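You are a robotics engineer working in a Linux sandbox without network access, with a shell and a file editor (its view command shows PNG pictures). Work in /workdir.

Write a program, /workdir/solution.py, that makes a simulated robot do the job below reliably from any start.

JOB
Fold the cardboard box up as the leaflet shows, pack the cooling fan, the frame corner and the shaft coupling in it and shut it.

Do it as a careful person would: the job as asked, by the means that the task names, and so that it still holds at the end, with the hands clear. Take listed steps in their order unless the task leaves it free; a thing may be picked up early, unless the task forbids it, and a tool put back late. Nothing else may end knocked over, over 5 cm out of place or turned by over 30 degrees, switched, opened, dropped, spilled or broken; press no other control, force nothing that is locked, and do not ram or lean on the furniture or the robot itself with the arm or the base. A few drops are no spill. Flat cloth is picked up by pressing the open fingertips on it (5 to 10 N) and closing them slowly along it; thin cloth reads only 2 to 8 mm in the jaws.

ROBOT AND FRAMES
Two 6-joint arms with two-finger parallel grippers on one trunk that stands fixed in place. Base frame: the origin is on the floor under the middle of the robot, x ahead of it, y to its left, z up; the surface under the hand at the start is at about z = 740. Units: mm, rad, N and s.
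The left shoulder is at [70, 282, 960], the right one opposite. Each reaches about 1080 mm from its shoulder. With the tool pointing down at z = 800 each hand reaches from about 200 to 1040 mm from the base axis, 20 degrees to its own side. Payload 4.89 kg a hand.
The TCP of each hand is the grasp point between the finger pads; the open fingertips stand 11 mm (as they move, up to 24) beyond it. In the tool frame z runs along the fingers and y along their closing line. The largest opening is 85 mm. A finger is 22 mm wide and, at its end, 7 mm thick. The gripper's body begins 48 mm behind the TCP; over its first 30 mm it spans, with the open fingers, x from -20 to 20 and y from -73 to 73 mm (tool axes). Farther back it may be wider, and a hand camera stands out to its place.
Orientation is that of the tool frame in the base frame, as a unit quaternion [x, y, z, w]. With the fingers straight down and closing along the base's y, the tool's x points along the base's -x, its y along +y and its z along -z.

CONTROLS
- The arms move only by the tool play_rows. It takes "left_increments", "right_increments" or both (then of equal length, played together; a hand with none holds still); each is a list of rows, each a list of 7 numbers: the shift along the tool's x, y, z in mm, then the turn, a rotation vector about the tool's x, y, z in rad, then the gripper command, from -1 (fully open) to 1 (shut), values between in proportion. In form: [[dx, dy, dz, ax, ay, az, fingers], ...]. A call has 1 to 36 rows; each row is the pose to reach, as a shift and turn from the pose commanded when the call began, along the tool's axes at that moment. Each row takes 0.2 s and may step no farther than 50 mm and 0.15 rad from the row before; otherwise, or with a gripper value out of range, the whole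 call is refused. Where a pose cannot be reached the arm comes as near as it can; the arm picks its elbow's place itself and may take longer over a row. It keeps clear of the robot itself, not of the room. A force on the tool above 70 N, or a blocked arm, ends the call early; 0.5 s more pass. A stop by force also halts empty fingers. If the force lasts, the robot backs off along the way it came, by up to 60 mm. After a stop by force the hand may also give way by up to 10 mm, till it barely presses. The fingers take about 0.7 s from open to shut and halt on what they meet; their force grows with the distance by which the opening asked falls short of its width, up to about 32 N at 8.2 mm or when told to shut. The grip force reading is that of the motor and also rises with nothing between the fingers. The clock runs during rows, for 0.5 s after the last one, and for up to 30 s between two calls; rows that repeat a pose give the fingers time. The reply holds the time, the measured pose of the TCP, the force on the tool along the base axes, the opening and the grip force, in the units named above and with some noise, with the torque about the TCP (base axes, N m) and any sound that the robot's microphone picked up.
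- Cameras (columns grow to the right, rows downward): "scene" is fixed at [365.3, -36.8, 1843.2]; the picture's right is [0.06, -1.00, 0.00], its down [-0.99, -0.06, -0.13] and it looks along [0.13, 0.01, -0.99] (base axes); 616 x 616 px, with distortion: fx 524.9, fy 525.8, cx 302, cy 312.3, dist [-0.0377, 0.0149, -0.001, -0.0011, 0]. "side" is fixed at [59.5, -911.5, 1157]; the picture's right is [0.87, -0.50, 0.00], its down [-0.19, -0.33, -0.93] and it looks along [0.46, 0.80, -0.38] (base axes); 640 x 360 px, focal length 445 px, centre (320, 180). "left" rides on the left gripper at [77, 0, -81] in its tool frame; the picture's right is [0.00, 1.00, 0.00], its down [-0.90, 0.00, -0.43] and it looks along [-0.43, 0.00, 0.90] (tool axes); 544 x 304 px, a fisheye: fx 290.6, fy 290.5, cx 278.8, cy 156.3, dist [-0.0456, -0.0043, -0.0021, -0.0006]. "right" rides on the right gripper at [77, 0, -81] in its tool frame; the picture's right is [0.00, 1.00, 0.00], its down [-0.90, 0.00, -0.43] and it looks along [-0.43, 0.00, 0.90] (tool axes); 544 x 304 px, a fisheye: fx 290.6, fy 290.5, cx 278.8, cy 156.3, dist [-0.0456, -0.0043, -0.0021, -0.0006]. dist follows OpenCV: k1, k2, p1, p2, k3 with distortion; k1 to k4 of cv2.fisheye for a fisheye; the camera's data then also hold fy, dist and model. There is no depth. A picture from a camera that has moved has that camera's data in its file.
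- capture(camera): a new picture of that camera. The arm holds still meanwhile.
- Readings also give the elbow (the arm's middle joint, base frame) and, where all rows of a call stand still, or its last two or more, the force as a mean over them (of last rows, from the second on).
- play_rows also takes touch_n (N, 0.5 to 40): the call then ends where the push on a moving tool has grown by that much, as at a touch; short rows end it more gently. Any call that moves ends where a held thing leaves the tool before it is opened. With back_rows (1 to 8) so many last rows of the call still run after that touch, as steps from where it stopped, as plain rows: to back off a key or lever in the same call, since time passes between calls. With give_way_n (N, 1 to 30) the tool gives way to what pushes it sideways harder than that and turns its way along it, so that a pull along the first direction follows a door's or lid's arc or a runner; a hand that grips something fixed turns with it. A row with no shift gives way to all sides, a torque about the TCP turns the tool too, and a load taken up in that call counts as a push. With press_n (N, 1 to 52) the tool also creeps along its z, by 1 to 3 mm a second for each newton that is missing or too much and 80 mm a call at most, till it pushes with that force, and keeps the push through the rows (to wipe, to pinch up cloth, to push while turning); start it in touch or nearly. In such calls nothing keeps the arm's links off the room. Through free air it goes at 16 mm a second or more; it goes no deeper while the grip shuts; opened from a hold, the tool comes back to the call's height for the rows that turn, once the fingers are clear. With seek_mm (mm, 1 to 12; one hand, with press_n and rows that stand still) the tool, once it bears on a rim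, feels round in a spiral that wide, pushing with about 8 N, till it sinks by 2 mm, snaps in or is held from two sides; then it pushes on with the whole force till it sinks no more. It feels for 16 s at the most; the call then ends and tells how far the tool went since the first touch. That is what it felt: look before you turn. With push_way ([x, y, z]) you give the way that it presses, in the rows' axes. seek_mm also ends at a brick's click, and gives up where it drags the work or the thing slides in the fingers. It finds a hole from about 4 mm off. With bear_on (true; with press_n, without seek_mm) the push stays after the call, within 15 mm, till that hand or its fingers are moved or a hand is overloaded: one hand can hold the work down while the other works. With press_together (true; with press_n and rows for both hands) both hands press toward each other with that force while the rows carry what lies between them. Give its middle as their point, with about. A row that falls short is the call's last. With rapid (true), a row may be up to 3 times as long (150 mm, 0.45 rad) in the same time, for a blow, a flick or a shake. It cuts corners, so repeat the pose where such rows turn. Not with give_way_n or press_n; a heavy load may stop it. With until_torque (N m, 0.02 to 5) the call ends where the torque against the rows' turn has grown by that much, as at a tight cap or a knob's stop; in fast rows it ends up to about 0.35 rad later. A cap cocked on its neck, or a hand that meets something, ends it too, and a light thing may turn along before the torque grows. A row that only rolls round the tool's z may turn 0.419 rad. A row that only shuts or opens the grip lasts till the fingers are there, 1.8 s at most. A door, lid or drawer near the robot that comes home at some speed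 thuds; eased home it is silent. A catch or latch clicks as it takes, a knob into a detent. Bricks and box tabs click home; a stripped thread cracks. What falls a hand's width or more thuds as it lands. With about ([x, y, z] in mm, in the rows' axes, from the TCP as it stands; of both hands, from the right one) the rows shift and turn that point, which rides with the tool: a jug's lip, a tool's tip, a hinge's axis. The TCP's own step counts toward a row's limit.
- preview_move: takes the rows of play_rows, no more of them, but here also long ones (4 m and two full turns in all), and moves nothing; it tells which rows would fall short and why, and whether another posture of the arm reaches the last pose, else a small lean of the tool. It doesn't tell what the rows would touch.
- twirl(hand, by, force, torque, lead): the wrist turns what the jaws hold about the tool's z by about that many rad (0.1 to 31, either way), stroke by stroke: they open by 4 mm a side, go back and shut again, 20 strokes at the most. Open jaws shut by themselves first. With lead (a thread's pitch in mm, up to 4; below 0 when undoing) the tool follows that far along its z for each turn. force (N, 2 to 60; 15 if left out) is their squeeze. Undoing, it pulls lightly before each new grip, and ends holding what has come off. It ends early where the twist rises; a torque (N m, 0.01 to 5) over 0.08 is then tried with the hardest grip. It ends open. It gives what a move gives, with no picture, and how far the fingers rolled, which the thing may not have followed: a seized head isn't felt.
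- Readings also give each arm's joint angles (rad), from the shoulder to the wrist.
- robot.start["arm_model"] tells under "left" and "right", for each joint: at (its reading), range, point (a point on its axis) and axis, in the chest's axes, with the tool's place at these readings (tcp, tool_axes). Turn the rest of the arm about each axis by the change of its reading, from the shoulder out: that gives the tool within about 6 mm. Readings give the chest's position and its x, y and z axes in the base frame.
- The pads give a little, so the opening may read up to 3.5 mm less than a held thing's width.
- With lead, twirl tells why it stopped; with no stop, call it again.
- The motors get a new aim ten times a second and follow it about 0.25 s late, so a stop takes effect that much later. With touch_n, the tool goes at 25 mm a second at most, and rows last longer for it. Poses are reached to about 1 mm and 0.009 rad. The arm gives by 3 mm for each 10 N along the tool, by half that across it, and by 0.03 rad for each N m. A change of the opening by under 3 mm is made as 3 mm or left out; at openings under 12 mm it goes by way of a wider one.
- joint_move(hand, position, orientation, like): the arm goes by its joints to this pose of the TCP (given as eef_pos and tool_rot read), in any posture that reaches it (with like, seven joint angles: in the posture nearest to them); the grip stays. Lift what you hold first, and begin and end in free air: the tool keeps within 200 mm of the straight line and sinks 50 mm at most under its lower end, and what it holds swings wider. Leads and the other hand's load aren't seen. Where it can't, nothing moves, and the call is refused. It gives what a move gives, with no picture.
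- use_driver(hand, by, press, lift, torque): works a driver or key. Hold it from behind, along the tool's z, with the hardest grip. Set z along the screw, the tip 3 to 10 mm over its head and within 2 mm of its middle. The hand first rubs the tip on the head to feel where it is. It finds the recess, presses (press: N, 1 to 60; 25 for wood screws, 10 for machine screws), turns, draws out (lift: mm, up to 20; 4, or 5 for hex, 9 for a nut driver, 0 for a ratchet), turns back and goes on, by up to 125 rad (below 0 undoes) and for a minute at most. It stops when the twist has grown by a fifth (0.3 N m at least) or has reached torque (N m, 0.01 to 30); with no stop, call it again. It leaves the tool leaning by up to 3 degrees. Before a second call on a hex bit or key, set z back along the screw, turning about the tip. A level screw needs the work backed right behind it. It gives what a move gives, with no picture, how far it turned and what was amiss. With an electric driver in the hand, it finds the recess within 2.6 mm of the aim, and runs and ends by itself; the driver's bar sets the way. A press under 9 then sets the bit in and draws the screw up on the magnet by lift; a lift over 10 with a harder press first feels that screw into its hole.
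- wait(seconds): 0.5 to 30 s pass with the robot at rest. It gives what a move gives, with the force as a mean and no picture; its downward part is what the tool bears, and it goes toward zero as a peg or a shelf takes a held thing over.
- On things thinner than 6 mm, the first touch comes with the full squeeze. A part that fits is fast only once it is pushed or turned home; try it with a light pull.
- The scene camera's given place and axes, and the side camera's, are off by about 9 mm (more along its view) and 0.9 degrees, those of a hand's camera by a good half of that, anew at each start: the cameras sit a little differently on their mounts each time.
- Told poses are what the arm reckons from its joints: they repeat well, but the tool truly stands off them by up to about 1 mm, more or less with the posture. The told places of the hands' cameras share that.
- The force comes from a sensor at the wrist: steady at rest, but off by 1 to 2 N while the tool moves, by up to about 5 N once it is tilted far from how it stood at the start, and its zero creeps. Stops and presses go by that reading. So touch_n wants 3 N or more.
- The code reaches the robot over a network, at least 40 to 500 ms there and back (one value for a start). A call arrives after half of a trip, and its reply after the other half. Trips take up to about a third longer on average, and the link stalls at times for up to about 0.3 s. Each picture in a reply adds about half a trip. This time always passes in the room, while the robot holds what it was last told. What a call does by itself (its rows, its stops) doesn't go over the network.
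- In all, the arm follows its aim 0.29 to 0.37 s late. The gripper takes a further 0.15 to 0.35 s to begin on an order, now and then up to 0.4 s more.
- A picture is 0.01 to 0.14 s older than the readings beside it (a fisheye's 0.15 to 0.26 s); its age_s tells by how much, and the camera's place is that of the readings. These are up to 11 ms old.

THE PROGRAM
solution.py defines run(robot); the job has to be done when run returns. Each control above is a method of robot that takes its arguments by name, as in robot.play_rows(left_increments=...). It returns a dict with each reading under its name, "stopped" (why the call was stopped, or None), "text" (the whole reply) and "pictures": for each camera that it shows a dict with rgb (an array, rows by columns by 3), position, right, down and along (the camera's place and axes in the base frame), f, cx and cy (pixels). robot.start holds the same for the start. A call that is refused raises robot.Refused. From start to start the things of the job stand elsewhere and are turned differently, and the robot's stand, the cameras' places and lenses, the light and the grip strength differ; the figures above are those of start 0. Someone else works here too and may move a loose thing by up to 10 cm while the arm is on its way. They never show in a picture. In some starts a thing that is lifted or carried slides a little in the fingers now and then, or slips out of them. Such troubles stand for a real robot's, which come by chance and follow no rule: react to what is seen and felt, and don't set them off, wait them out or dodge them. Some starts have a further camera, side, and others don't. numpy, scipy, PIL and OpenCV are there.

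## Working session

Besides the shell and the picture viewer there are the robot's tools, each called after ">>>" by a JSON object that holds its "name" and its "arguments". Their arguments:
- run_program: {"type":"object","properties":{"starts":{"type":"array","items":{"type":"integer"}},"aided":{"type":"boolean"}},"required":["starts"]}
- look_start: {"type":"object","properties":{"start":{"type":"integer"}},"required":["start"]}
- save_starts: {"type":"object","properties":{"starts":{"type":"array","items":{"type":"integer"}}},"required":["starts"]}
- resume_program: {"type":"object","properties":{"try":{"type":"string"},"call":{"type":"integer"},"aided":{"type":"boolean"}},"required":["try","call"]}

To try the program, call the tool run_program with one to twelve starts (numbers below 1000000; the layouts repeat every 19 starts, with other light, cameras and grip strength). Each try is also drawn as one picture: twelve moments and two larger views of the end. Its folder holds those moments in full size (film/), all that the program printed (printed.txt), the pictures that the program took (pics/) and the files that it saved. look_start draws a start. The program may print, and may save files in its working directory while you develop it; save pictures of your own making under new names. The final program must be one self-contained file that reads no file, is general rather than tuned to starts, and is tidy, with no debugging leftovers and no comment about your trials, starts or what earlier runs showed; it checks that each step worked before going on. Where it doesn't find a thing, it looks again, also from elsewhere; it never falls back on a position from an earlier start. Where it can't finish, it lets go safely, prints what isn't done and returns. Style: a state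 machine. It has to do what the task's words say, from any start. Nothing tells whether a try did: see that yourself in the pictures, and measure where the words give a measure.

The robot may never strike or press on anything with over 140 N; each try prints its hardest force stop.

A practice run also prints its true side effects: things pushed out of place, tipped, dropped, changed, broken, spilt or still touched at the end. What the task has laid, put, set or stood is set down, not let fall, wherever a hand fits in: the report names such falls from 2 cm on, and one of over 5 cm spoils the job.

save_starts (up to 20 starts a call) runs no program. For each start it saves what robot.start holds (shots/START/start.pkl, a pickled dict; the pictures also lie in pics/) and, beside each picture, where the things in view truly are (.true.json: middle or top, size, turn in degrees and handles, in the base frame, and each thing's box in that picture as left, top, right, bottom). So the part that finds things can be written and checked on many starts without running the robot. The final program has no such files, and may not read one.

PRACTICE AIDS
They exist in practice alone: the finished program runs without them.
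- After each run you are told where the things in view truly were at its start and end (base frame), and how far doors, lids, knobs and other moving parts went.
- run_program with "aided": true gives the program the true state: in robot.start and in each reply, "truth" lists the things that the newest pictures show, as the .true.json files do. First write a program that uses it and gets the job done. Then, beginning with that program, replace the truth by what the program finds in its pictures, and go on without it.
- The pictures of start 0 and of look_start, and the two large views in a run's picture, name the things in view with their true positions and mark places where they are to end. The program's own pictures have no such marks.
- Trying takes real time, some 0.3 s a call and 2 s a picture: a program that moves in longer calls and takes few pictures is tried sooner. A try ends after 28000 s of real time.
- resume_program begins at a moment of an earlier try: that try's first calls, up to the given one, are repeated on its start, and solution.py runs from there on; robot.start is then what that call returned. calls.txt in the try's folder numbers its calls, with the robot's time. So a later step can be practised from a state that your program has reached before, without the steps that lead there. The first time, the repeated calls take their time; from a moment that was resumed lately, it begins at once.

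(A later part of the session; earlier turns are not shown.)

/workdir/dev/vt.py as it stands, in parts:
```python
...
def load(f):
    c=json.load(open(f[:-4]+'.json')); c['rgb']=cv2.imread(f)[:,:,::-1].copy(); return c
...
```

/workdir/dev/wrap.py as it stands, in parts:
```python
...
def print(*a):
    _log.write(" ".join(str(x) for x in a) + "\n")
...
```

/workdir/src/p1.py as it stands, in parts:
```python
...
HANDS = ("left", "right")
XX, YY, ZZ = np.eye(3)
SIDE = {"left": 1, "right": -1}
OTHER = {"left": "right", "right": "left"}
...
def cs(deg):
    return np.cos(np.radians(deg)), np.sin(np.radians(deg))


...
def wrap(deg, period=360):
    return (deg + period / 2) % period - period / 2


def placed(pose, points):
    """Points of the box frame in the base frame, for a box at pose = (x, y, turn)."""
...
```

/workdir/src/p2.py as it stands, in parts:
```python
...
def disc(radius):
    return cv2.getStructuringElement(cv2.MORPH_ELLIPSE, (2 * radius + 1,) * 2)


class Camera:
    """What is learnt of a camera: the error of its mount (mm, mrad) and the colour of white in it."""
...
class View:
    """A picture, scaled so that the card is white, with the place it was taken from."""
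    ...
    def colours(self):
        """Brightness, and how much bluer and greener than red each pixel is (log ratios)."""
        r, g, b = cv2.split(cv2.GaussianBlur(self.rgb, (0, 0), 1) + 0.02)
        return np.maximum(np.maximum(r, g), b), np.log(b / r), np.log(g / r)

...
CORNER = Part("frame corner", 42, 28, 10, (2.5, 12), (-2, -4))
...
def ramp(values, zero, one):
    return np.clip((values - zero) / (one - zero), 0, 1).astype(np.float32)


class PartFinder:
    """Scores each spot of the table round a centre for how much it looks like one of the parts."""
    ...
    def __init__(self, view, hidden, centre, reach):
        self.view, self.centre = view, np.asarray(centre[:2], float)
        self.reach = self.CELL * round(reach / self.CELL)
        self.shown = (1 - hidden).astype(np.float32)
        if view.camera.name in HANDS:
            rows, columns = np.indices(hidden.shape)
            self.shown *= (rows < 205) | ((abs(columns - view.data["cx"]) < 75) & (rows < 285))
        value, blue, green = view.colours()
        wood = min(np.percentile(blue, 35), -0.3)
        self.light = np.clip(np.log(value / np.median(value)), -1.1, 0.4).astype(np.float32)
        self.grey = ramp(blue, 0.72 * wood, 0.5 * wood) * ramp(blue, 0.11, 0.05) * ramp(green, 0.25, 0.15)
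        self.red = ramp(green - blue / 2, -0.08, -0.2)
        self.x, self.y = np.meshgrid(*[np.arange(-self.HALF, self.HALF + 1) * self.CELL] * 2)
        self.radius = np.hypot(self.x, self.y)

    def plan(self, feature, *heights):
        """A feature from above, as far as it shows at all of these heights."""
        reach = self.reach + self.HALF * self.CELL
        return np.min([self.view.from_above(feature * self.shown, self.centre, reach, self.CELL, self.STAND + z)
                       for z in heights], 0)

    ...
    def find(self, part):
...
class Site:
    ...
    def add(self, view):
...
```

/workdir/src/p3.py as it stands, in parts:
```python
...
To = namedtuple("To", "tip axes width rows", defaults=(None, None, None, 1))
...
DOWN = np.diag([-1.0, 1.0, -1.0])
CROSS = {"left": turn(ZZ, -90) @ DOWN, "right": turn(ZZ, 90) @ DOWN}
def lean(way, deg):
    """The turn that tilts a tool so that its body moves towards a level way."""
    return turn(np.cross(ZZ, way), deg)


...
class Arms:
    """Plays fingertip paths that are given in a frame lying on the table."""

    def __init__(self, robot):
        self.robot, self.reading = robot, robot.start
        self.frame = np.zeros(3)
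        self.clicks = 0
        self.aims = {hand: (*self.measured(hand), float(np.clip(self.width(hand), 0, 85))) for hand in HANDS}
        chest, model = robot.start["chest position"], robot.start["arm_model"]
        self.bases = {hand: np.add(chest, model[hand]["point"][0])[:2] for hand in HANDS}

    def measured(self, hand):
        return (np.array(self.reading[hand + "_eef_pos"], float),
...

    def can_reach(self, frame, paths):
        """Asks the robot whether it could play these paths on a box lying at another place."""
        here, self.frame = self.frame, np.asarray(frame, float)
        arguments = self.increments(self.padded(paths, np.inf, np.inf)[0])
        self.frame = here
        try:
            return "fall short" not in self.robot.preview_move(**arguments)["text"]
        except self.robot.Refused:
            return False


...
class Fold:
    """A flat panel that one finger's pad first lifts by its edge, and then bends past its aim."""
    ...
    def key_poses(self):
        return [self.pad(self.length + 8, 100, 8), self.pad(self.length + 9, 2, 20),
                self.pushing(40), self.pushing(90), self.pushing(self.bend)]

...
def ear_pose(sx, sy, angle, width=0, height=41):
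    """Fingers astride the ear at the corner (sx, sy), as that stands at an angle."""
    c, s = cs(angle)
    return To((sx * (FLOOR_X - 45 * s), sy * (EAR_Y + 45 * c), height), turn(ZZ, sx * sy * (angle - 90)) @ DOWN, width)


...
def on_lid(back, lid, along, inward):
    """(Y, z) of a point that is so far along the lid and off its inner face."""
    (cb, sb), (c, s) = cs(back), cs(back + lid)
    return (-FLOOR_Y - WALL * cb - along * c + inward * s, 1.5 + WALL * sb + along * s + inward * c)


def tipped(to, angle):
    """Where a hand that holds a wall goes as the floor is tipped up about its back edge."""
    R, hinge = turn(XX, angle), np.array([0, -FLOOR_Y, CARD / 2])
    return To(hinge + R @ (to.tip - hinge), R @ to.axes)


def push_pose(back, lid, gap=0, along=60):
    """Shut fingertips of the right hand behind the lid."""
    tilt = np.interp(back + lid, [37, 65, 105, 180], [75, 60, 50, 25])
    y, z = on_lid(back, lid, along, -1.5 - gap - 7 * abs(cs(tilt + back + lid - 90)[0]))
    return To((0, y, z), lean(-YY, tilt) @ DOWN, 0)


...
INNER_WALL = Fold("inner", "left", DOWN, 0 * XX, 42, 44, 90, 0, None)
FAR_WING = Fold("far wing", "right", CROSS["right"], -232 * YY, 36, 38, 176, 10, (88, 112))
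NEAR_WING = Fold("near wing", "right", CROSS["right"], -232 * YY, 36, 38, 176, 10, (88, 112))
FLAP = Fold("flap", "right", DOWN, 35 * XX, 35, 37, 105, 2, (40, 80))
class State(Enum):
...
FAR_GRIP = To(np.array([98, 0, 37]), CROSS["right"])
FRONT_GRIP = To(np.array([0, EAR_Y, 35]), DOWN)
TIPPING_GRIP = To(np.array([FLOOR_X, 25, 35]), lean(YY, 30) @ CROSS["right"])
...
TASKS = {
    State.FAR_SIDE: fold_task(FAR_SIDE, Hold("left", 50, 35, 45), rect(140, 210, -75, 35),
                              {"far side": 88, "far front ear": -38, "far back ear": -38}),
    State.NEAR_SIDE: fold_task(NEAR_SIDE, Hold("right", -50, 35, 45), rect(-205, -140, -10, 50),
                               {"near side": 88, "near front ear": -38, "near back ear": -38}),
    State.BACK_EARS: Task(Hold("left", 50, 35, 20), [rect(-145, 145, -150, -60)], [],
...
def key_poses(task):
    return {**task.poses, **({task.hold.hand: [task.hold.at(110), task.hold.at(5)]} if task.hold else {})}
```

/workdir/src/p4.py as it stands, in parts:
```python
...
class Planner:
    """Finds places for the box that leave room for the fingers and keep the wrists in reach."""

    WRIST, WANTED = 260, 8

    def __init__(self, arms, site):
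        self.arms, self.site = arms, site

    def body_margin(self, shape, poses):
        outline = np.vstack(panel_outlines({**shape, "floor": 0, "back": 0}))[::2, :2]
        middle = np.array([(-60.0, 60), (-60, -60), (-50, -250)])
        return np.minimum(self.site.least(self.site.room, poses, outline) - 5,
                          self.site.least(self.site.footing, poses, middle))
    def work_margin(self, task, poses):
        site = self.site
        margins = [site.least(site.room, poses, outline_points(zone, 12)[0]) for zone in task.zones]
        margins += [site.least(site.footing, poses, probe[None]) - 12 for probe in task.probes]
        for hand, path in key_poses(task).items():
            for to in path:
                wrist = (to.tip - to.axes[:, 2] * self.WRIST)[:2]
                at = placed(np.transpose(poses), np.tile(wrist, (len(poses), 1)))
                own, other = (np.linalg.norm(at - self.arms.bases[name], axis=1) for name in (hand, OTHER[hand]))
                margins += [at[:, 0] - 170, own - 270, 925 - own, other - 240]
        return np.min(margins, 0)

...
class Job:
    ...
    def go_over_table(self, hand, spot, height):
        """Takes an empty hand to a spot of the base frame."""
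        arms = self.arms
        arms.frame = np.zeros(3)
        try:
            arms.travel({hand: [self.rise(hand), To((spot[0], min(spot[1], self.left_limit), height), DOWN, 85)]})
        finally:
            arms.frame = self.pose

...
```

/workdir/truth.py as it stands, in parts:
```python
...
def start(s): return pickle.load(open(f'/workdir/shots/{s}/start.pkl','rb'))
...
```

```bash
cd /workdir && grep -n -B12 -A3 "^NEAR_SIDE:" runs/047_start8/log.txt | head -40 | cut -c1-220; echo; grep -B8 "^NEAR_WING: the near" runs/047_start18/log.txt runs/047_start7/log.txt -h | cut -c1-220; echo;  sed -n '/^== PACK/,$p' runs/047_start18/log.txt | head -70 | cut -c1-200
```

```text
49-    #44 89s R [  0.9 -50.4  71. ] F[-2.9 -2.5 -0.1] w0    
50-    #45 92s R [ -0.2 -50.   16.7] F[-2.9 -2.6  0.6] w0    
51-    #46 94s R [ -0.2 -49.9   5.2] F[-2.7 -2.5  1.2] w0 stopped in row 9 (right hand): touch   
52-    #47 96s R [ -0.1 -50.1   3.9] F[-10.5   2.4  46.6] w0    
53-  #48 96s fit l q0.96 [96.] [ 482.3 -263.9   -0.3] moved [-0.1 -0.1 -0. ] err [ 0.3  1.1 -0.3]   0.0s
54-    #49 101s L [-142.6   19.7   49.7] F[ 0.2 -0.2  0.6] w30    
55-    #50 104s L [-143.9   20.    10.3] F[ 0.5 -0.4  0.3] w30    
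56-    #51 106s L [-143.2   19.6    1.9] F[ 0.4 -0.5  0.3] w30 stopped in row 7 (left hand): touch   
57-    #52 107s L [-132.1   20.5    1.8] F[-12.    1.2   0.6] w32    
58-    #53 109s L [-124.8   20.4   28.1] F[-9.6  2.7  0.6] w32  N.side=29  
59-    #54 110s L [-139.7   19.8   20.2] F[ 1.3 -0.8  0.2] w30  N.side=8  
60-    #55 111s L [-140.3   19.8   12.2] F[ 0.7 -0.3  0.3] w30 left hand out of reach, approached as far as the arm can: row 2 (row 2: the arm would meet the other arm; short by 5.0 mm and 0.017 rad)   
61:NEAR_SIDE: a pose is out of reach
62-    #56 114s L [-146.9   19.9  130.1] F[ 1.4 -0.5 -0.3] w30    
63-    #57 118s R [  1.1 -48.9 105.4] F[-2.9 -2.3 -0.4] w0    
64-    #58 122s L [-40.4 119.3 234.9] F[-0.5 -0.5 -0.1] w85 R [ -40.6 -189.6  235.1] F[ 0.  -0.3 -0.6] w85    
--
78-    #76 152s R [  0.5 -50.   15.9] F[-3.1 -2.5  0. ] w0    
79-    #77 154s R [  0.2 -50.1   5.2] F[-2.7 -2.1  0.9] w0 stopped in row 8 (right hand): touch   
80-    #78 156s R [  0.2 -49.8   3.7] F[-12.    0.2  46. ] w0    
81-  #79 156s fit l q0.91 [91.] [ 481.5 -264.6   -0.1] moved [-0.3  0.1 -0.1] err [ 0.5  0.4 -0.1]   0.0s
82-    #80 160s L [-143.8   20.4   50. ] F[ 0.8  0.  -0.2] w30    
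83-    #81 163s L [-143.2   19.3    9.9] F[ 1.  -0.1  0. ] w30    
84-    #82 165s L [-142.8   19.3    2.6] F[ 0.6 -0.4  1. ] w30 stopped in row 7 (left hand): touch N.side=5  
85-    #83 167s L [-130.9   20.6    1.9] F[-13.9   3.5   1.9] w32    
86-    #84 169s L [-129.6   20.8   12.9] F[-3.7 -0.2 -0.8] w30 stopped in row 3 (left hand): the held thing left the tool N.side=18  
87-    #85 170s L [-124.1   20.2   26.8] F[-3.1 -0.  -3.6] w29  N.side=34  
88-    #86 172s L [-144.4   20.    19.5] F[ 0.9  0.1 -0.5] w29  N.side=11  
89-    #87 173s L [-144.2   19.8   13. ] F[ 0.9  0.  -0.6] w29 left hand out of reach, approached as far as the arm can: row 2 (row 2: the arm would meet the other arm; short by 6.0 mm and 0.035 rad)   
90:NEAR_SIDE: a pose is out of reach
91-    #88 176s L [-150.6   19.8  130.5] F[ 1.1 -0.4 -0.4] w29    
92-    #89 179s R [  1.1 -48.7 104.6] F[-2.8 -2.  -0.6] w0    
93-    #90 184s L [-40.6 119.8 236. ] F[ 0.  -0.4 -0.5] w85 R [ -39.7 -189.8  235.3] F[ 0.  -0.3 -1. ] w85    

    #215 533s R [-121.1 -231.5    2.8] F[-16.3  -1.    1.4] w32    tilt 30
    #216 535s R [-113.1 -232.1   28.5] F[-12.7  -1.3   3.4] w32  N.lid wing=33  tilt 30
    #217 537s R [-128.1 -232.2   19.8] F[ 0.7 -0.7  0.2] w30  N.lid wing=11  tilt 30
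    #218 539s R [-119.7 -232.     8.3] F[-7.6 -0.1  2.2] w31    tilt 30
    #219 547s R [ -89.3 -232.3   90.9] F[0.6 0.1 0.3] w30  N.lid wing=93  tilt 30
    #220 551s R [ -39.7 -254.4  234.8] F[ 0.1 -0.5  0.2] w85    tilt 30
  #221 551s fit r q0.56 [56.] [ 421.7 -313.2   19.7] moved [ 0.7 -0.2 -0.1] err [-3.3  9.8 -0.3] {'front': 94}  0.2s
  #221 551s fit r q0.56 [56.] [ 421.7 -313.2   19.7] moved [-3.3  7.8 -0.1] err [-3.3  9.8 -0.3]   0.2s
NEAR_WING: the near wing panel stands at 85 degrees
--
    #205 515s R [-120.8 -232.5    2.9] F[-14.9  -3.2   1.4] w33    tilt 30
    #206 517s R [-112.6 -232.5   28.6] F[-11.2  -4.7   3. ] w32  N.lid wing=34  tilt 30
    #207 519s R [-127.8 -232.    19.7] F[ 1.5 -0.8  0.5] w30  N.lid wing=11  tilt 30
    #208 521s R [-119.5 -231.5    8.3] F[-5.5 -0.6  1.7] w32    tilt 30
    #209 529s R [ -89.  -231.9   90.6] F[ 0.5 -0.4  0. ] w30  N.lid wing=94  tilt 30
    #210 533s R [ -39.5 -255.3  235.2] F[ 0.4  0.  -0.2] w85    tilt 30
  #211 533s fit r q0.55 [55.] [ 480.9 -302.4    9.6] moved [ 1.6 -0.1 -0.3] err [-1.1 11.6 -0.4] {'far wing': 94}  0.2s
  #211 533s fit r q0.60 [60.] [ 480.4 -303.     9.7] moved [-2.9  7.3 -0.1] err [-1.6 11.  -0.3] {'far wing': 94}  0.2s
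NEAR_WING: the near wing panel stands at 85 degrees
--
    #223 561s R [-130.4 -232.8   49. ] F[ 1.2 -0.2  0.5] w30    tilt 30
    #224 564s R [-131.  -232.2   10.1] F[ 1.2 -0.7  0.5] w30    tilt 30
    #225 566s R [-130.6 -231.5    2.8] F[ 0.8 -1.1  1.1] w30 stopped in row 6 (right hand): touch   tilt 30
    #226 568s R [-122.4 -232.4    7.3] F[ 1.3 -1.5  0.6] w30    tilt 30
    #227 576s R [ -93.2 -232.6   89.5] F[ 0.8 -0.  -0.2] w30  N.lid wing=98  tilt 30
    #228 580s R [ -39.8 -255.2  235.1] F[ 0.6 -0.2 -0.1] w85    tilt 30
  #229 580s fit r q0.61 [61.] [ 479.7 -300.9    9.8] moved [ 0.1 -0.6  0.1] err [-2.3 11.1 -0.2] {'far wing': 94}  0.1s
  #229 580s fit r q0.62 [62.] [ 479.4 -301.2    9.9] moved [-4.2 11.1  0.2] err [-2.6 10.8 -0.1] {'far wing': 94}  0.2s
NEAR_WING: the near wing panel stands at 85 degrees

== PACK #253 628s pics 48 
    #254 632s L [340.5 167.5 156. ] F[-0.4 -0.6  1.2] w85    
  sight cooling fan left 0.89 [338.7 155.9] 15 err [-0.3 -0.1] yaw 108.0
    #256 635s L [-0.  -0.  56.2] F[-0.4 -0.2  1.3] w66    
    #257 637s L [-0.  -0.1 27.7] F[-0.3  0.1  1.8] w66 stopped in row 2 (left hand): touch   
PACK: something is in the way of the left hand
    #258 640s L [ 82.4 464.6 130.2] F[-0.6 -0.1 -0.1] w66 R [ -38.9 -254.6  285.8] F[ 0.5 -0.3 -0.2] w85    
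    #259 643s L [-15.8  82.4 235.1] F[0.  0.6 0.8] w85 R [ -40.2 -255.   234.8] F[0.2 0.5 0.5] w85    
  #261 643s fit l+r q0.76 [78. 74.] [ 418.8 -309.2   19.6] moved [ 0.5  0.2 -0.1] err [-0.2 -1.2 -0.4]   0.2s
== PACK #261 643s pics 51 
    #262 648s L [339.5 155.  156.4] F[-0.8 -0.3  1.5] w85    
  sight cooling fan left 0.89 [367.2 145.4] 15 err [ 0.2 -0.6] yaw 108.0
    #264 649s L [340.  145.9 154.8] F[-0.3 -0.2  0.9] w85    
  sight cooling fan left 0.87 [367.2 145.4] 15 err [ 0.2 -0.6] yaw 108.0
    #266 652s L [ 0.4 -0.1 56.3] F[-0.1 -0.2  0.6] w66    
    #267 654s L [-0.4  0.1 16. ] F[ 0.2 -0.9  1.1] w66    
    #268 656s L [-0.3  0.1  8. ] F[ 0.3 -0.4  1.8] w66 stopped in row 7 (left hand): touch   
    #269 658s L [-0.3 -0.1 10. ] F[ 0.6 -0.4  1.3] w48    
    #270 660s L [-0.7  0.1 10.9] F[ 0.3 -0.3  1. ] w40    
    #271 662s L [ 0.2 -0.3 81.3] F[-0.4 -0.2  0.4] w40    
    #272 668s L [51.8 -3.8 81.6] F[-0.   0.2  0.4] w40    
  #273 668s fit r q0.85 [85.] [ 420.1 -308.1   18.8] moved [ 1.3  1.1 -0.8] err [ 1.1 -0.1 -1.2]   0.2s
    #274 671s L [52.1 -4.7 18.1] F[-0.1 -0.5  0.1] w40    
    #275 673s L [52.1 -4.7  9.1] F[ 0.1 -0.   1.5] w40 stopped in row 7 (left hand): touch   
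    #276 676s L [52.1 -4.7 11.4] F[ 0.4 -0.1  0.7] w54    
    #277 678s L [ 49.8  -3.6 109.7] F[-0.4 -0.4  0.7] w54    
    #278 680s L [ 369.  -308.2  169.6] F[-0.1 -0.1  1.1] w85    
== PACK #279 680s pics 55 
    #280 684s L [384.2 184.5 156.1] F[-0.7 -0.4  1.2] w85    
  sight frame corner left 0.33 [419.7 172.4] 3 err [-2.3 -0.6] yaw 94.0
    #282 686s L [351.8 172.2 225.4] F[0.1 0.1 0.4] w85    
  sight frame corner left 0.31 [310.2 181.4] 12 err [-111.8    8.4] yaw 94.0
    #284 688s L [340.1 181.9 155.1] F[ 0.3 -0.1  0.9] w85    
  sight frame corner left 0.27 [310.2 182.9] 12 err [-111.8    9.9] yaw 94.0
    #286 692s L [340.8 -63.1 268.9] F[-0.5  0.   1.7] w85    
  sight cooling fan left 0.22 [ 152.9 -421.2] -12 err [-319.1 -126.2] yaw 110.0
  sight cooling fan scene 0.45 [478.4 -29.7] -30 err [  6.4 265.3] yaw 110.0
  sight frame corner left 0.46 [595.4 -13.2] 6 err [ 173.4 -186.2] yaw 94.0
  sight frame corner scene 0.49 [332.9 132.3] 12 err [-89.1 -40.7] yaw 94.0
  sight shaft coupling left 0.23 [484.4 183.3] 0 err [-20.6  -6.7] yaw 102.0
  sight shaft coupling scene 0.18 [ 212.9 -305.7] 0 err [-292.1 -495.7] yaw 102.0
    #289 696s L [340.4 133.4 156.5] F[-0.7 -0.2  0.9] w85    
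  sight frame corner left 0.30 [496.4 156.3] 6 err [ 74.4 -16.7] yaw 94.0
    #291 698s L [340.  132.3 225.2] F[-0.2  0.7  0.4] w85    
  sight frame corner left 0.27 [419.9 171.3] 3 err [-2.1 -1.7] yaw 94.0
    #293 700s L [339.9  32.4 269.1] F[0.  0.3 0.9] w85    
  sight cooling fan left 0.22 [ 139.4 -355.2] -45 err [-332.6  -60.2] yaw 110.0
  sight cooling fan scene 0.50 [469.4 129.3] -39 err [ -2.6 424.3] yaw 110.0
  sight frame corner left 0.48 [595.4 -13.2] 3 err [ 173.4 -186.2] yaw 94.0
  sight frame corner scene 0.60 [430.4 184.8] 3 err [ 8.4 11.8] yaw 94.0
  sight shaft coupling left 0.26 [481.4 181.8] 0 err [-23.6  -8.2] yaw 102.0
  sight shaft coupling scene 0.19 [446.9 141.3] 0 err [-58.1 -48.7] yaw 102.0
    #296 704s L [383.4 185.6 155.3] F[-0.3 -0.4  1.4] w85    
  sight frame corner left 0.32 [419.9 172.8] 3 err [-2.1 -0.2] yaw 94.0
    #298 706s L [351.8 172.6 225.5] F[ 0.1 -0.1  1.1] w85    
  sight frame corner left 0.31 [310.4 181.8] 12 err [-111.6    8.8] yaw 94.0
    #300 708s L [340.1 182.4 154.6] F[ 0.4 -0.8  1.7] w85    
  sight frame corner left 0.27 [310.4 183.3] 9 err [-111.6   10.3] yaw 94.0
PACK: the frame corner is not found
    #302 712s L [ 83.  489.5 204.8] F[-0.3 -0.4  0.4] w85 R [ -37.9 -256.2  284.7] F[0.3 0.1 0.1] w85    
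    #303 715s L [-19.1  82.8 232.4] F[-0.3 -0.3  0.9] w85 R [ -39.8 -254.8  235. ] F[-0.  -0.1  1.3] w85    
  #305 715s fit l+r q0.78 [81. 75.] [ 418.6 -309.1   19.7] moved [-1.5 -0.9  0.8] err [-0.4 -1.1 -0.3]   0.2s
== PACK #305 715s pics 69 
    #306 720s L [340.3 181.8 155.5] F[-0.3  0.   1.3] w85    
  sight frame corner left 0.27 [310.4 181.8] 12 err [-111.6    8.8] yaw 94.0
    #308 722s L [339.4 181.9 225.9] F[ 0.2 -0.3  0.9] w85    
  sight frame corner left 0.28 [308.9 181.8] 12 err [-113.1    8.8] yaw 94.0
    #310 725s L [340.6 -64.3 269.2] F[0.5 0.7 0.8] w85    
  sight cooling fan left 0.22 [ 153.  -418.1] -12 err [-319.  -123.1] yaw 110.0
  sight cooling fan scene 0.45 [478.5 -31.1] -36 err [  6.5 263.9] yaw 110.0
```

```bash
cd /workdir && python3 - <<'E'
import pickle,glob,numpy as np
s=pickle.load(open(glob.glob('shots/*/start.pkl')[0],'rb'))
for h in ('left','right'):
    m=s['arm_model'][h]
    for k,v in m.items(): print(h,k,np.round(np.array(v,float),3).tolist() if not isinstance(v,str) else v)
print({k:v for k,v in s.items() if k not in('pictures','arm_model','text')})
E
head -5 runs/047_start1/calls.txt; sed -n 104,108p runs/047_start1/calls.txt | cut -c1-300; ls runs/047_start1
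```

```text
left at [0.129, 0.259, 0.0, 1.66, 1.919, 1.57, 0.129]
left range [[-2.967, 2.967], [-1.658, 1.955], [0.0, 0.0], [0.035, 2.862], [-1.152, 4.765], [-2.967, 2.967], [-3.054, 3.054]]
left point [[60.0, 420.0, 0.0], [42.3, 283.1, 0.0], [42.3, 283.1, 0.0], [167.0, 399.1, 410.8], [532.4, 351.8, 277.1], [516.1, 225.8, 277.1], [615.3, 212.9, 177.1]]
left axis [[0.0, 0.0, -1.0], [0.128, 0.992, 0.0], [0.0, 0.0, 0.0], [0.128, 0.992, 0.0], [-0.128, -0.992, 0.0], [0.992, -0.128, -0.0], [0.0, 0.001, 1.0]]
left slides [0.0, 0.0, 0.0, 0.0, 0.0, 0.0, 0.0]
left tcp [615.2, 212.7, 35.0]
left tool_axes [[-1.0, 0.0, 0.0], [0.0, 1.0, -0.001], [-0.0, -0.001, -1.0]]
right at [0.054, 0.078, 0.0, 1.688, 1.765, 1.571, 0.054]
right range [[-2.967, 2.967], [-1.658, 1.955], [0.0, 0.0], [0.035, 2.862], [-1.152, 4.765], [-2.967, 2.967], [-3.054, 3.054]]
right point [[60.0, -420.0, 0.0], [52.6, -282.2, 0.0], [52.6, -282.2, 0.0], [92.6, -411.2, 423.7], [476.7, -390.5, 347.9], [469.9, -263.7, 347.9], [569.7, -258.3, 247.9]]
right axis [[0.0, 0.0, 1.0], [-0.054, 0.999, 0.0], [0.0, 0.0, 0.0], [-0.054, 0.999, 0.0], [0.054, -0.999, 0.0], [-0.999, -0.054, 0.0], [-0.0, 0.0, -1.0]]
right slides [0.0, 0.0, 0.0, 0.0, 0.0, 0.0, 0.0]
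right tcp [569.7, -258.3, 105.8]
right tool_axes [[-1.0, 0.0, 0.0], [0.0, 1.0, 0.0], [-0.0, 0.0, -1.0]]
{'stopped': None, 'time_s': 0.0, 'left_eef_pos': [615.2, 212.7, 994.7], 'left_tool_rot': [0.0, 1.0, -0.001, 0.0], 'left_contact_force': [0.0, 0.0, 0.0], 'left_wrist_torque': [0.0, 0.0, 0.0], 'left_width': 85.1, 'left_grip_force': 0.1, 'left_joint angles': [0.129, 0.258, 0.0, 1.66, 1.918, 1.569, 0.129], 'left_elbow': [167.1, 398.9, 1370.8], 'right_eef_pos': [569.9, -258.3, 1065.8], 'right_tool_rot': [0.0, 1.0, 0.0, 0.0], 'right_contact_force': [0.0, 0.0, 0.0], 'right_wrist_torque': [0.0, 0.0, 0.0], 'right_width': 85.1, 'right_grip_force': 0.0, 'right_joint angles': [0.054, 0.079, 0.0, 1.688, 1.765, 1.571, 0.054], 'right_elbow': [93.1, -411.1, 1384.2], 'chest position': [0.0, -0.2, 960.0], 'chest axes': [[1.0, 0.0, 0.0], [0.0, 1.0, 0.0], [0.0, 0.0, 1.0]]}
1 1.8 s play_rows
2 1.9 s capture
3 5.9 s play_rows
4 6.1 s capture
5 6.4 s capture
104 262.4 s capture
105 262.6 s capture
106 262.9 s preview_move
107 265.8 s play_rows
108 268.8 s play_rows
calls.txt
film
film.png
log.txt
pics
printed.txt
snap_105_FRONT_EARS.b64
snap_118_FRONT_EARS.b64
snap_11_FAR_SIDE.b64
snap_131_FRONT_EARS.b64
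snap_144_FRONT_EARS.b64
snap_28_NEAR_SIDE.b64
snap_47_BACK_EARS.b64
snap_69_FRONT_EARS.b64
solution.py
```

```bash
cd /workdir && cat tmp/m.py; ls runs/047_start18/pics | grep png | sed -n 52,70p | tr '\n' ' '
```

```text
import sys,cv2,numpy as np,glob
run=sys.argv[1]; cols=int(sys.argv[2]); z=float(sys.argv[3])
ims=[]
for n in sys.argv[4:]:
    f=glob.glob(f'/workdir/runs/{run}*/pics/{n}_*.png')[0]
    im=cv2.resize(cv2.imread(f)[::-1,::-1],None,fx=z,fy=z,interpolation=cv2.INTER_CUBIC); cv2.putText(im,f.split('/')[-1],(5,18),0,.55,(0,255,255),1); ims.append(im)
while len(ims)%cols: ims.append(ims[0]*0)
cv2.imwrite('/workdir/tmp/a.png',np.vstack([np.hstack(ims[i:i+cols]) for i in range(0,len(ims),cols)]))
297_right.png 299_left.png 304_left.png 305_right.png 308_left.png 310_left.png 318_right.png 325_left.png 327_left.png 329_left.png 331_left.png 333_left.png 334_scene.png 336_left.png 338_left.png 340_left.png 341_scene.png 343_left.png 345_left.png 
```

```bash
cd /workdir && python3 tmp/m.py 047_start18 2 1.5 304 327 329 331
```

```text
(no output)
```

View /workdir/tmp/a.png

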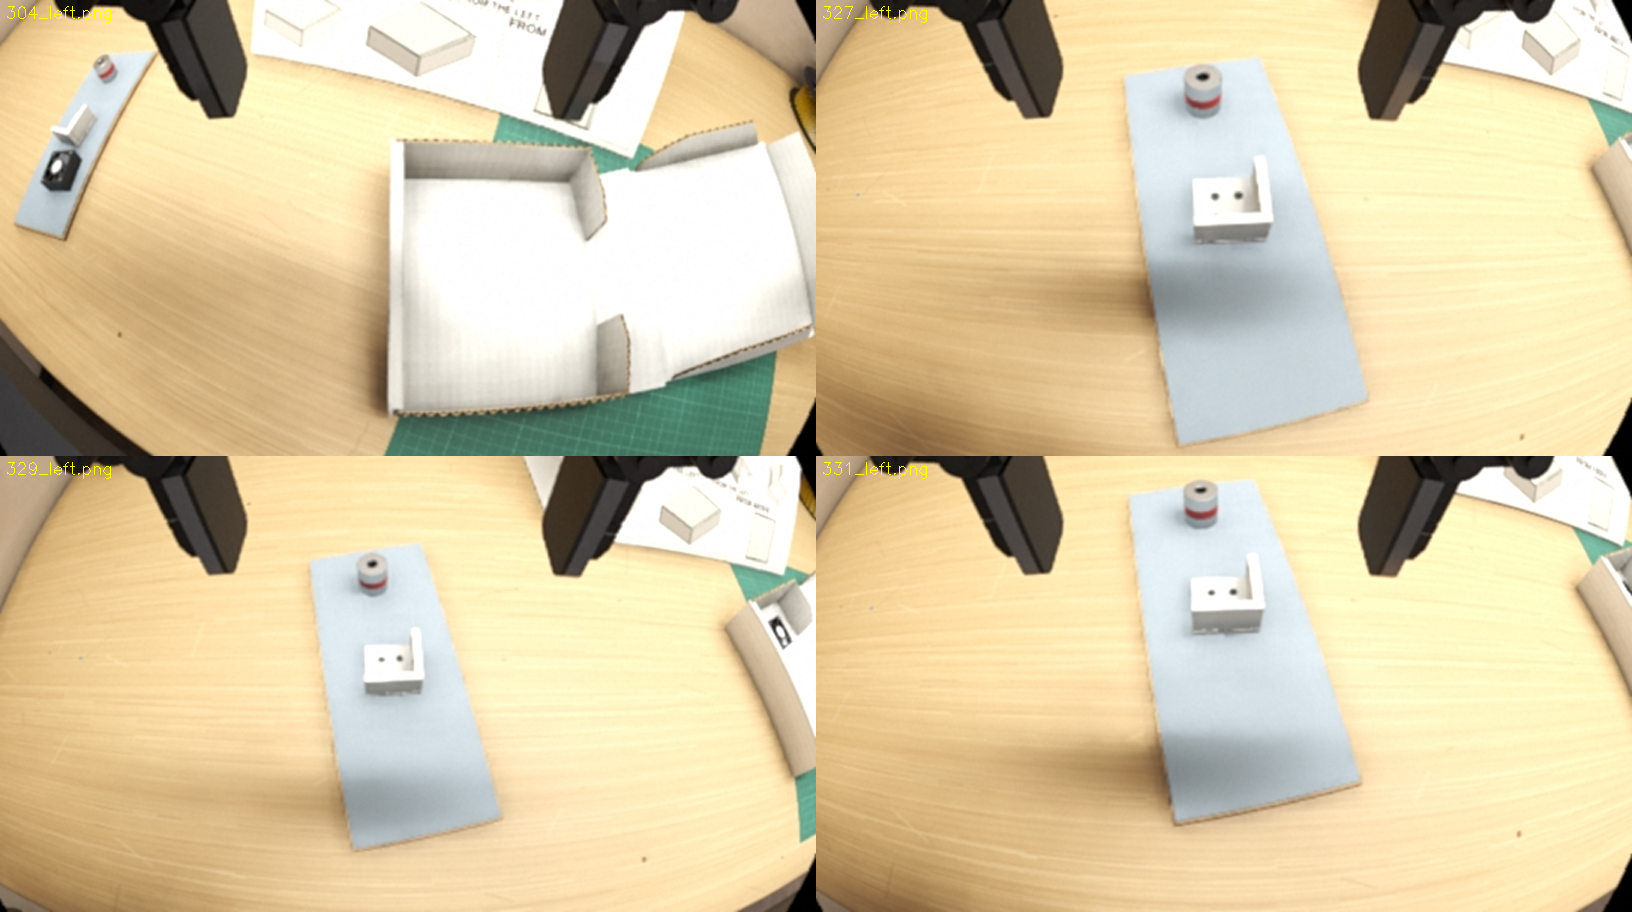

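```bash
cd /workdir && cat > tmp/feat.py <<'E'
import sys,json,glob,pickle,zlib,base64,cv2,numpy as np
exec(open('src/p1.py').read()+open('src/p2.py').read())
def load(run,n):
    f=glob.glob(f'/workdir/runs/{run}/pics/{n}_*.png')[0]
    d=json.load(open(f[:-4]+'.json')); d['rgb']=cv2.imread(f)[...,::-1]
    name=f.split('_')[-1][:-4]
    snap=pickle.loads(zlib.decompress(base64.b64decode(open(sorted(glob.glob(f'/workdir/runs/{run}/snap_*'))[0],'rb').read())))
    c=Camera(name); c.fix,c.tint=snap['cams'][name]
    return View(c,d)
if __name__=='__main__':
    v=load('047_start18',327); print(v.white,v.camera.tint)
    pf=PartFinder(v,np.zeros(v.card.shape,np.uint8),(420,172),170)
    value,blue,green=v.colours()
    print(np.percentile(blue,35))
    for p in [(270,150),(300,200),(270,175),(280,160),(265,165),(250,175),(100,150),(290,80)]: print(p,value[p[1],p[0]],blue[p[1],p[0]],green[p[1],p[0]])
    im=np.hstack([v.data['rgb'][...,::-1]/255,cv2.applyColorMap(np.clip((blue+.5)*320,0,255).astype(np.uint8),cv2.COLORMAP_JET)/255,np.dstack([pf.grey]*3)])
    cv2.imwrite('tmp/a.png',im*255)
E
python3 tmp/feat.py; ls runs/047_start18/pics/327*; cat runs/047_start18/pics/327_left.json
```

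```text
[255. 255. 255.] [255. 255. 255.]
-0.38344833
(270, 150) 0.5468977 -0.050871518 -0.010247282
(300, 200) 0.97812396 0.06781756 0.050378654
(270, 175) 1.0190657 -0.00335361 0.00015221868
(280, 160) 1.0172793 -0.004821521 9.142935e-05
(265, 165) 1.0080909 -0.05490798 -0.016382584
(250, 175) 0.7056573 -0.13307571 -0.044643074
(100, 150) 1.0197315 -0.25115564 -0.027054796
(290, 80) 0.7776864 0.07784295 0.05600571
runs/047_start18/pics/327_left.json
runs/047_start18/pics/327_left.png
{"position": [306.5, 185.0, 988.1], "right": [-0.0029, 1.0, -0.0004], "down": [0.9022, 0.0027, 0.4314], "along": [0.4314, 0.0009, -0.9022], "f": 290.6, "cx": 278.8, "cy": 156.3, "fy": 290.5, "dist": [-0.0456, -0.0043, -0.0021, -0.0006], "model": "fisheye", "age_s": 0.22}[ WARN:0@0.374] global loadsave.cpp:1063 imwrite_ Unsupported depth image for selected encoder is fallbacked to CV_8U.
```

View /workdir/tmp/a.png

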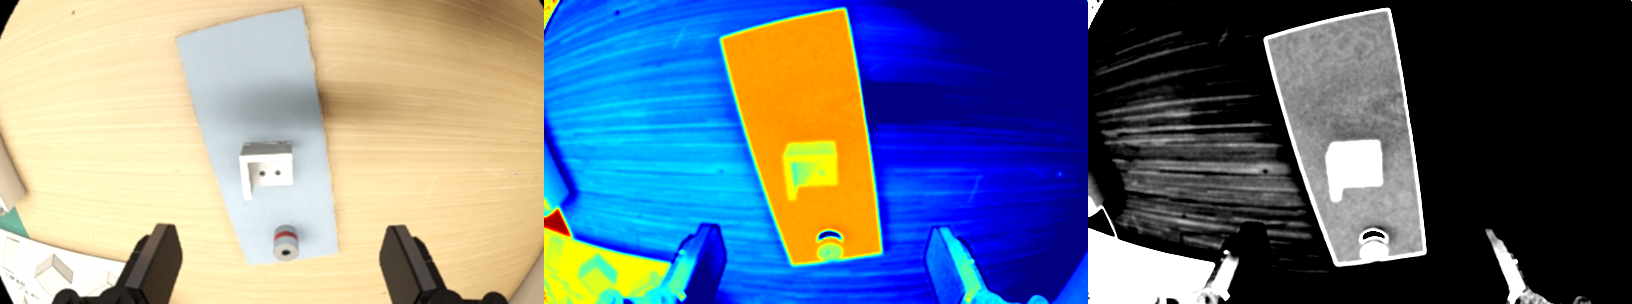

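```bash
cd /workdir && python3 - <<'E'
import re,glob,numpy as np
exec(open('src/p1.py').read())
for f in sorted(glob.glob('runs/04[0-7]_start*/log.txt')):
    st=None;out=[]
    pose=None
    for l in open(f):
        m=re.match(r'== (\w+)',l)
        if m: st=m[1]
        m=re.search(r'fit \S+ q\S+ \[.*?\] \[(.*?)\]',l)
        if m: pose=np.array(m[1].split(),float)
        if st=='NEAR_SIDE' and ('N.side=8' in l or 'N.side=9' in l or 'meet' in l) and '    #' in l and ('meet' in l or float(re.search(r'N.side=(\d+)',l)[1])>50):
            w=placed(pose,np.array([-144-89.,20]))
            out.append((pose.round().tolist(),round(np.hypot(*(w-(70,-282)))),round(np.hypot(*(w-(60,-420)))),'meet' in l))
    if out: print(f.split('/')[1],out)
E
grep -h "meet" runs/04*/log.txt | cut -c1-200 | wc -l; grep -h "  plan" runs/047_start{4,5,8,18}/log.txt | cut -c1-150
```

```text
047_start0 [([492.0, -194.0, -0.0], 218, 317, False)]
047_start1 [([445.0, -115.0, 20.0], 184, 293, False)]
047_start10 [([498.0, -275.0, 0.0], 197, 263, False)]
047_start11 [([484.0, -251.0, -0.0], 188, 269, False)]
047_start18 [([411.0, -140.0, -10.0], 231, 361, False)]
047_start2 [([560.0, -249.0, -0.0], 263, 329, False)]
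047_start3 [([512.0, -272.0, 0.0], 211, 276, False)]
047_start4 [([571.0, -251.0, -0.0], 273, 337, False)]
047_start5 [([503.0, -286.0, -1.0], 201, 262, False)]
047_start6 [([522.0, -155.0, 10.0], 243, 334, False)]
047_start7 [([461.0, -200.0, -10.0], 217, 330, False)]
047_start8 [([482.0, -264.0, -0.0], 184, 259, True), ([482.0, -265.0, -0.0], 182, 258, True), ([491.0, -265.0, -10.0], 209, 296, False)]
8
  plan NEAR_SIDE from [ 482.7 -261.4  -20.7] margin [-40.5] to [ 570.  -251.4    0. ] work [31.] body [51.6] 1 previews 1.5s
  plan NEAR_SIDE from [ 473.7 -186.8   -6.8] margin [-5.4] to [ 500.  -286.8    0. ] work [13.] body [39.9] 1 previews 1.6s
  plan NEAR_WING from [ 509.8 -287.2   -1.1] margin [-28.] to [540.  -57.2   0. ] work [18.8] body [22.] 1 previews 0.5s
  plan NEAR_WING from [ 509.5 -287.    -1.1] margin [-27.9] to [540. -57.   0.] work [18.9] body [21.9] 1 previews 0.4s
  plan NEAR_WING from [ 510.  -287.1   -1.2] margin [-28.] to [500.  -17.1  10. ] work [24.3] body [27.5] 1 previews 0.5s
  plan NEAR_WING from [ 509.6 -287.1   -1.1] margin [-28.1] to [ 440.  -287.1   20. ] work [27.7] body [33.] 1 previews 0.4s
  plan NEAR_WING from [ 509.9 -287.1   -1.1] margin [-28.] to [ 440.  -297.1   20. ] work [33.1] body [33.9] 1 previews 0.4s
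  plan NEAR_SIDE from [ 430.6 -305.2   34.2] margin [-75.3] to [ 480.  -265.2    0. ] work [14.2] body [71.9] 2 previews 1.4s
  plan NEAR_SIDE from [ 484.1 -264.7   -0.8] margin [20.2] to [ 480.  -264.7    0. ] work [14.6] body [71.9] 2 previews 1.6s
  plan NEAR_SIDE from [ 484.  -264.7   -0.5] margin [19.1] to [ 490.  -264.7  -10. ] work [53.4] body [61.4] 2 previews 1.6s
  plan NEAR_WING from [ 496.8 -267.7  -10.5] margin [-90.7] to [ 500.  -277.7   10. ] work [19.4] body [63.7] 1 previews 0.4s
  plan FAR_SIDE from [ 411.8 -149.1    7.9] margin [-39.2] to [ 360.  -139.1    7.9] work [10.5] body [10.6] 1 previews 0.3s
  plan NEAR_SIDE from [ 365.3 -140.4    8.3] margin [-40.5] to [ 410.  -140.4  -10. ] work [11.7] body [17.9] 1 previews 1.7s
  plan NEAR_WING from [ 412.2 -141.9   -9.2] margin [-142.6] to [ 420.  -311.9   20. ] work [26.] body [26.9] 2 previews 0.5s
```

```bash
cd /workdir && python3 - <<'E'
import re
def sub(f,a,b):
    s=open(f).read(); assert s.count(a)==1,(f,a,s.count(a)); open(f,'w').write(s.replace(a,b))
# right hand stays clear of the table
sub('src/p3.py','''    """Shut fingertips of the right hand behind the lid."""
    tilt = np.interp(back + lid, [37, 65, 105, 180], [75, 60, 50, 25])
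    y, z = on_lid(back, lid, along, -1.5 - gap - 7 * abs(cs(tilt + back + lid - 90)[0]))
    return To((0, y, z), lean(-YY, tilt) @ DOWN, 0)''','''    """Shut fingertips of the right hand behind the lid, high enough for its body to clear the table."""
    tilt = np.interp(back + lid, [37, 65, 105, 180], [75, 60, 50, 25])
    y, z = on_lid(back, lid, along, -1.5 - gap - 7 * abs(cs(tilt + back + lid - 90)[0]))
    return To((0, y, max(z, 47)), lean(-YY, tilt) @ DOWN, 0)''')
sub('src/p3.py','''NEAR_WING = Fold("near wing", "right", CROSS["right"], -232 * YY, 36, 38, 176, 10, (88, 112))''','''NEAR_WING = Fold("near wing", "right", CROSS["right"], -232 * YY, 36, 38, 176, 10, (72, 112))''')
sub('src/p3.py','''        self.bases = {hand: np.add(chest, model[hand]["point"][0])[:2] for hand in HANDS}
''','''        self.bases = {hand: np.add(chest, model[hand]["point"][0]) for hand in HANDS}
''')
sub('src/p3.py','''    def can_reach(self, frame, paths):''','''    def slack(self, hand, to, frames):
        """For each place of the frame, about how many mm a pose lies within the arm's limits: its
        stretch, the range of its last joint and its distance from both arms' bases."""
        frames = np.asarray(frames, float)
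        turns = Rotation.from_euler("z", frames[:, 2:], degrees=True)
        x, z = turns.apply(to.axes[:, 0].copy()), turns.apply(to.axes[:, 2].copy())
        wrist = placed(frames.T, np.tile(to.tip, (len(frames), 1))) - self.HAND * z
        own, other = wrist - self.bases[hand], wrist - self.bases[OTHER[hand]]
        radius = np.hypot(own[:, 0], own[:, 1]).clip(self.OFFSET)
        heading = np.arctan2(own[:, 1], own[:, 0]) + SIDE[hand] * np.arcsin(self.OFFSET / radius)
        across = np.c_[-np.sin(heading), np.cos(heading), 0 * heading]
        link = np.cross(z, across)
        link /= np.linalg.norm(link, axis=1, keepdims=True).clip(1e-6)
        forearm_end = own + SIDE[hand] * self.OFFSET * across - self.LINK * link
        usual = np.degrees(np.arctan2(-to.axes[1, 0], -to.axes[0, 0]))
        roll = np.degrees(np.arctan2((np.cross(link, x) * z).sum(1), -(link * x).sum(1)))
        return np.min([self.STRETCH - np.linalg.norm(forearm_end, axis=1),
                       3 * (self.ROLL - abs(usual + wrap(roll - usual))),
                       wrist[:, 0] - 170, radius - 270, np.hypot(other[:, 0], other[:, 1]) - 262], 0)

    def can_reach(self, frame, paths):''')
sub('src/p3.py','''    """Plays fingertip paths that are given in a frame lying on the table."""
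''','''    """Plays fingertip paths that are given in a frame lying on the table."""

    HAND, LINK, OFFSET, STRETCH, ROLL = 262, 100, 134, 815, 173
''')
sub('src/p4.py','''        for hand, path in key_poses(task).items():
            for to in path:
                wrist = (to.tip - to.axes[:, 2] * self.WRIST)[:2]
                at = placed(np.transpose(poses), np.tile(wrist, (len(poses), 1)))
                own, other = (np.linalg.norm(at - self.arms.bases[name], axis=1) for name in (hand, OTHER[hand]))
                margins += [at[:, 0] - 170, own - 270, 925 - own, other - 240]
''','''        margins += [self.arms.slack(hand, to, poses) for hand, path in key_poses(task).items() for to in path]
''')
sub('src/p4.py','    WRIST, WANTED = 260, 8\n','    WANTED = 8\n')
sub('src/p4.py','''        arms = self.arms
        locked = self.state.value > State.INNER_WALL.value
        hand, grip, thickness = ("left", FRONT_GRIP, 10) if locked else ("right", FAR_GRIP, 4)
        other, tilt = OTHER[hand], self.shape.get("floor", 0)
        y = max''','''        arms, tilt = self.arms, self.shape.get("floor", 0)
        locked = self.state.value > State.INNER_WALL.value

        def slack(choice):
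            hand, grip, _ = choice
            return min(arms.slack(hand, tipped(grip, tilt), [self.pose])[0], *arms.slack(hand, grip, [self.pose, place]))

        choices = [("left", FRONT_GRIP, 10), ("right", TIPPING_GRIP, 4)] if locked else [("right", FAR_GRIP, 4)]
        hand, grip, thickness = max(choices, key=slack)
        other = OTHER[hand]
        y = max''')
sub('src/p2.py','''        wood = min(np.percentile(blue, 35), -0.3)
        self.light = np.clip(np.log(value / np.median(value)), -1.1, 0.4).astype(np.float32)
        self.grey = ramp(blue, 0.72 * wood, 0.5 * wood) * ramp(blue, 0.11, 0.05) * ramp(green, 0.25, 0.15)
''','''        wood = min(np.percentile(blue, 35), -0.3)
        self.light = np.clip(np.log(value / np.median(value)), -1.1, 0.4).astype(np.float32)
        bluish = self.plan(cv2.erode(blue * (green < blue + 0.03) * (value > 0.3), disc(2)), 0)
        board = np.percentile(bluish[bluish > 0.02], 80) if (bluish > 0.02).sum() > 400 else 0.16
        self.grey = (ramp(blue, 0.72 * wood, 0.5 * wood) * ramp(green, 0.25, 0.15)
                     * ramp(blue, 0.75 * board - 0.005, 0.4 * board - 0.01))
''')
E
cat > tmp/t_slack.py <<'E'
import pickle,glob
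exec(''.join(open(f'src/p{i}.py').read() for i in (1,2,3,4)))
class R: start=pickle.load(open(glob.glob('shots/*/start.pkl')[0],'rb'))
a=Arms(R)
print(a.slack('left',ear_pose(-1,1,-30,45),[(520,-224.5,10),(520,-224.5,0),(520,-100,0)]))
print(a.slack('left',tipped(FRONT_GRIP,29),[(575,-253,0),(500,0,0)]),a.slack('right',tipped(TIPPING_GRIP,29),[(575,-253,0),(500,0,0),(600,80,20)]),a.slack('right',TIPPING_GRIP,[(575,-253,0),(500,0,0),(600,80,20)]))
for st,t in TASKS.items():
    print(st.name,[(h[0],np.min([a.slack(h,to,[(500,-250,0),(500,-100,0),(540,-50,0),(500,20,0),(450,-260,20)]) for to in p],0).round().tolist()) for h,p in key_poses(t).items()])
E
python3 tmp/t_slack.py
```

```text
[-13.3738467   24.66867267  53.9243174 ]
[-13.51936887 234.10425048] [258.26384116 233.21938041  89.2805014 ] [232.18166497 129.48954787  28.71633476]
FAR_SIDE [('r', [226.0, 178.0, 121.0, 122.0, 189.0]), ('l', [274.0, 274.0, 280.0, 213.0, 212.0])]
NEAR_SIDE [('l', [17.0, 94.0, 134.0, 94.0, -73.0]), ('r', [171.0, 186.0, 239.0, 231.0, 189.0])]
BACK_EARS [('r', [55.0, 110.0, 107.0, 75.0, 48.0]), ('l', [274.0, 274.0, 280.0, 213.0, 212.0])]
FRONT_EARS [('l', [16.0, 50.0, 72.0, 90.0, -72.0]), ('r', [171.0, 187.0, 241.0, 234.0, 187.0])]
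FRONT_WALL [('l', [179.0, 230.0, 245.0, 185.0, 168.0]), ('r', [171.0, 187.0, 241.0, 234.0, 187.0])]
INNER_WALL [('l', [179.0, 230.0, 245.0, 185.0, 168.0]), ('r', [171.0, 187.0, 241.0, 234.0, 187.0])]
BACK_WALL [('l', [287.0, 223.0, 250.0, 201.0, 164.0]), ('r', [97.0, 156.0, 138.0, 114.0, 59.0])]
FAR_WING [('r', [179.0, 217.0, 201.0, 223.0, 128.0]), ('l', [52.0, 180.0, 195.0, 275.0, 57.0])]
FLAP [('r', [215.0, 207.0, 245.0, 205.0, 250.0]), ('l', [52.0, 180.0, 195.0, 275.0, 57.0])]
NEAR_WING [('r', [-45.0, -36.0, 22.0, 30.0, 22.0]), ('l', [52.0, 180.0, 195.0, 275.0, 57.0])]
SHUT [('l', [246.0, 242.0, 255.0, 192.0, 192.0]), ('r', [170.0, 171.0, 217.0, 172.0, 171.0])]
```

```bash
cd /workdir && cat > tmp/ev.py <<'E'
import sys; sys.path.insert(0,'tmp')
from feat import *
import re,os
# corner truth from logs
for d in sorted(glob.glob('runs/04[1-9]_start*')):
    run=d.split('/')[1]
    if not glob.glob(d+'/snap_*'): continue
    m=[re.search(r'sight frame corner \w+ (\S+) \[(.*?)\] \S+ err \[(.*?)\]',l) for l in open(d+'/log.txt')]
    m=[x for x in m if x]
    if not m: continue
    T=np.array(m[0][2].split(),float)-np.array(m[0][3].split(),float)
    out=[]
    for f in sorted(glob.glob(d+'/pics/*_left.json'),key=lambda f:int(os.path.basename(f).split('_')[0])):
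        j=json.load(open(f)); p=np.array(j['position'])
        c=p[:2]+np.array(j['along'][:2])/-j['along'][2]*(p[2]-740)
        if np.linalg.norm(c-T)>(110 if p[2]<1010 else 230): continue
        v=load(run,os.path.basename(f).split('_')[0])
        s=PartFinder(v,np.zeros(v.card.shape,np.uint8),T,120).find(CORNER)
        out.append(f"{s.score:.2f}/{np.linalg.norm(s.at-T):.0f}@{p[2]-740:.0f}")
    print(run,*out[:14])
E
python3 tmp/ev.py
```

```text
045_start9 0.73/3@327 0.73/3@328 0.74/2@327 0.58/2@247 0.76/3@247 0.69/2@247 0.76/17@328 0.69/17@247 0.13/77@248 0.01/122@327 0.02/126@372 0.02/115@372 0.02/126@372 0.02/125@372
046_start9 0.69/2@247 0.12/80@246 0.01/124@326 0.02/121@372 0.02/121@372
047_start0 0.76/5@326 0.72/2@326 0.72/2@326 0.73/2@327 0.72/2@247 0.56/2@245 0.19/89@246 0.02/101@327 0.02/104@327 0.02/103@327 0.03/103@371
047_start1 0.82/6@410 0.61/2@327 0.14/167@327 0.13/166@328 0.13/162@328 0.13/163@327
047_start10 0.78/21@369
047_start11 0.64/3@327 0.72/2@327 0.68/3@327 0.67/3@326
047_start18 0.77/15@348 0.63/5@328 0.74/3@327 0.65/5@326 0.65/5@326 0.66/5@326 0.66/5@327 0.69/5@327 0.69/5@328 0.70/3@327 0.70/3@327 0.70/3@327 0.70/3@327 0.70/3@327
047_start2 0.64/14@402 0.75/0@246 0.68/0@247 0.15/80@248
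047_start3 0.47/105@336 0.71/2@247 0.71/2@248 0.21/77@248
047_start4
047_start5 0.73/27@376 0.61/3@327
047_start6 0.69/0@247 0.70/0@247 0.14/78@248
047_start7
047_start8
```

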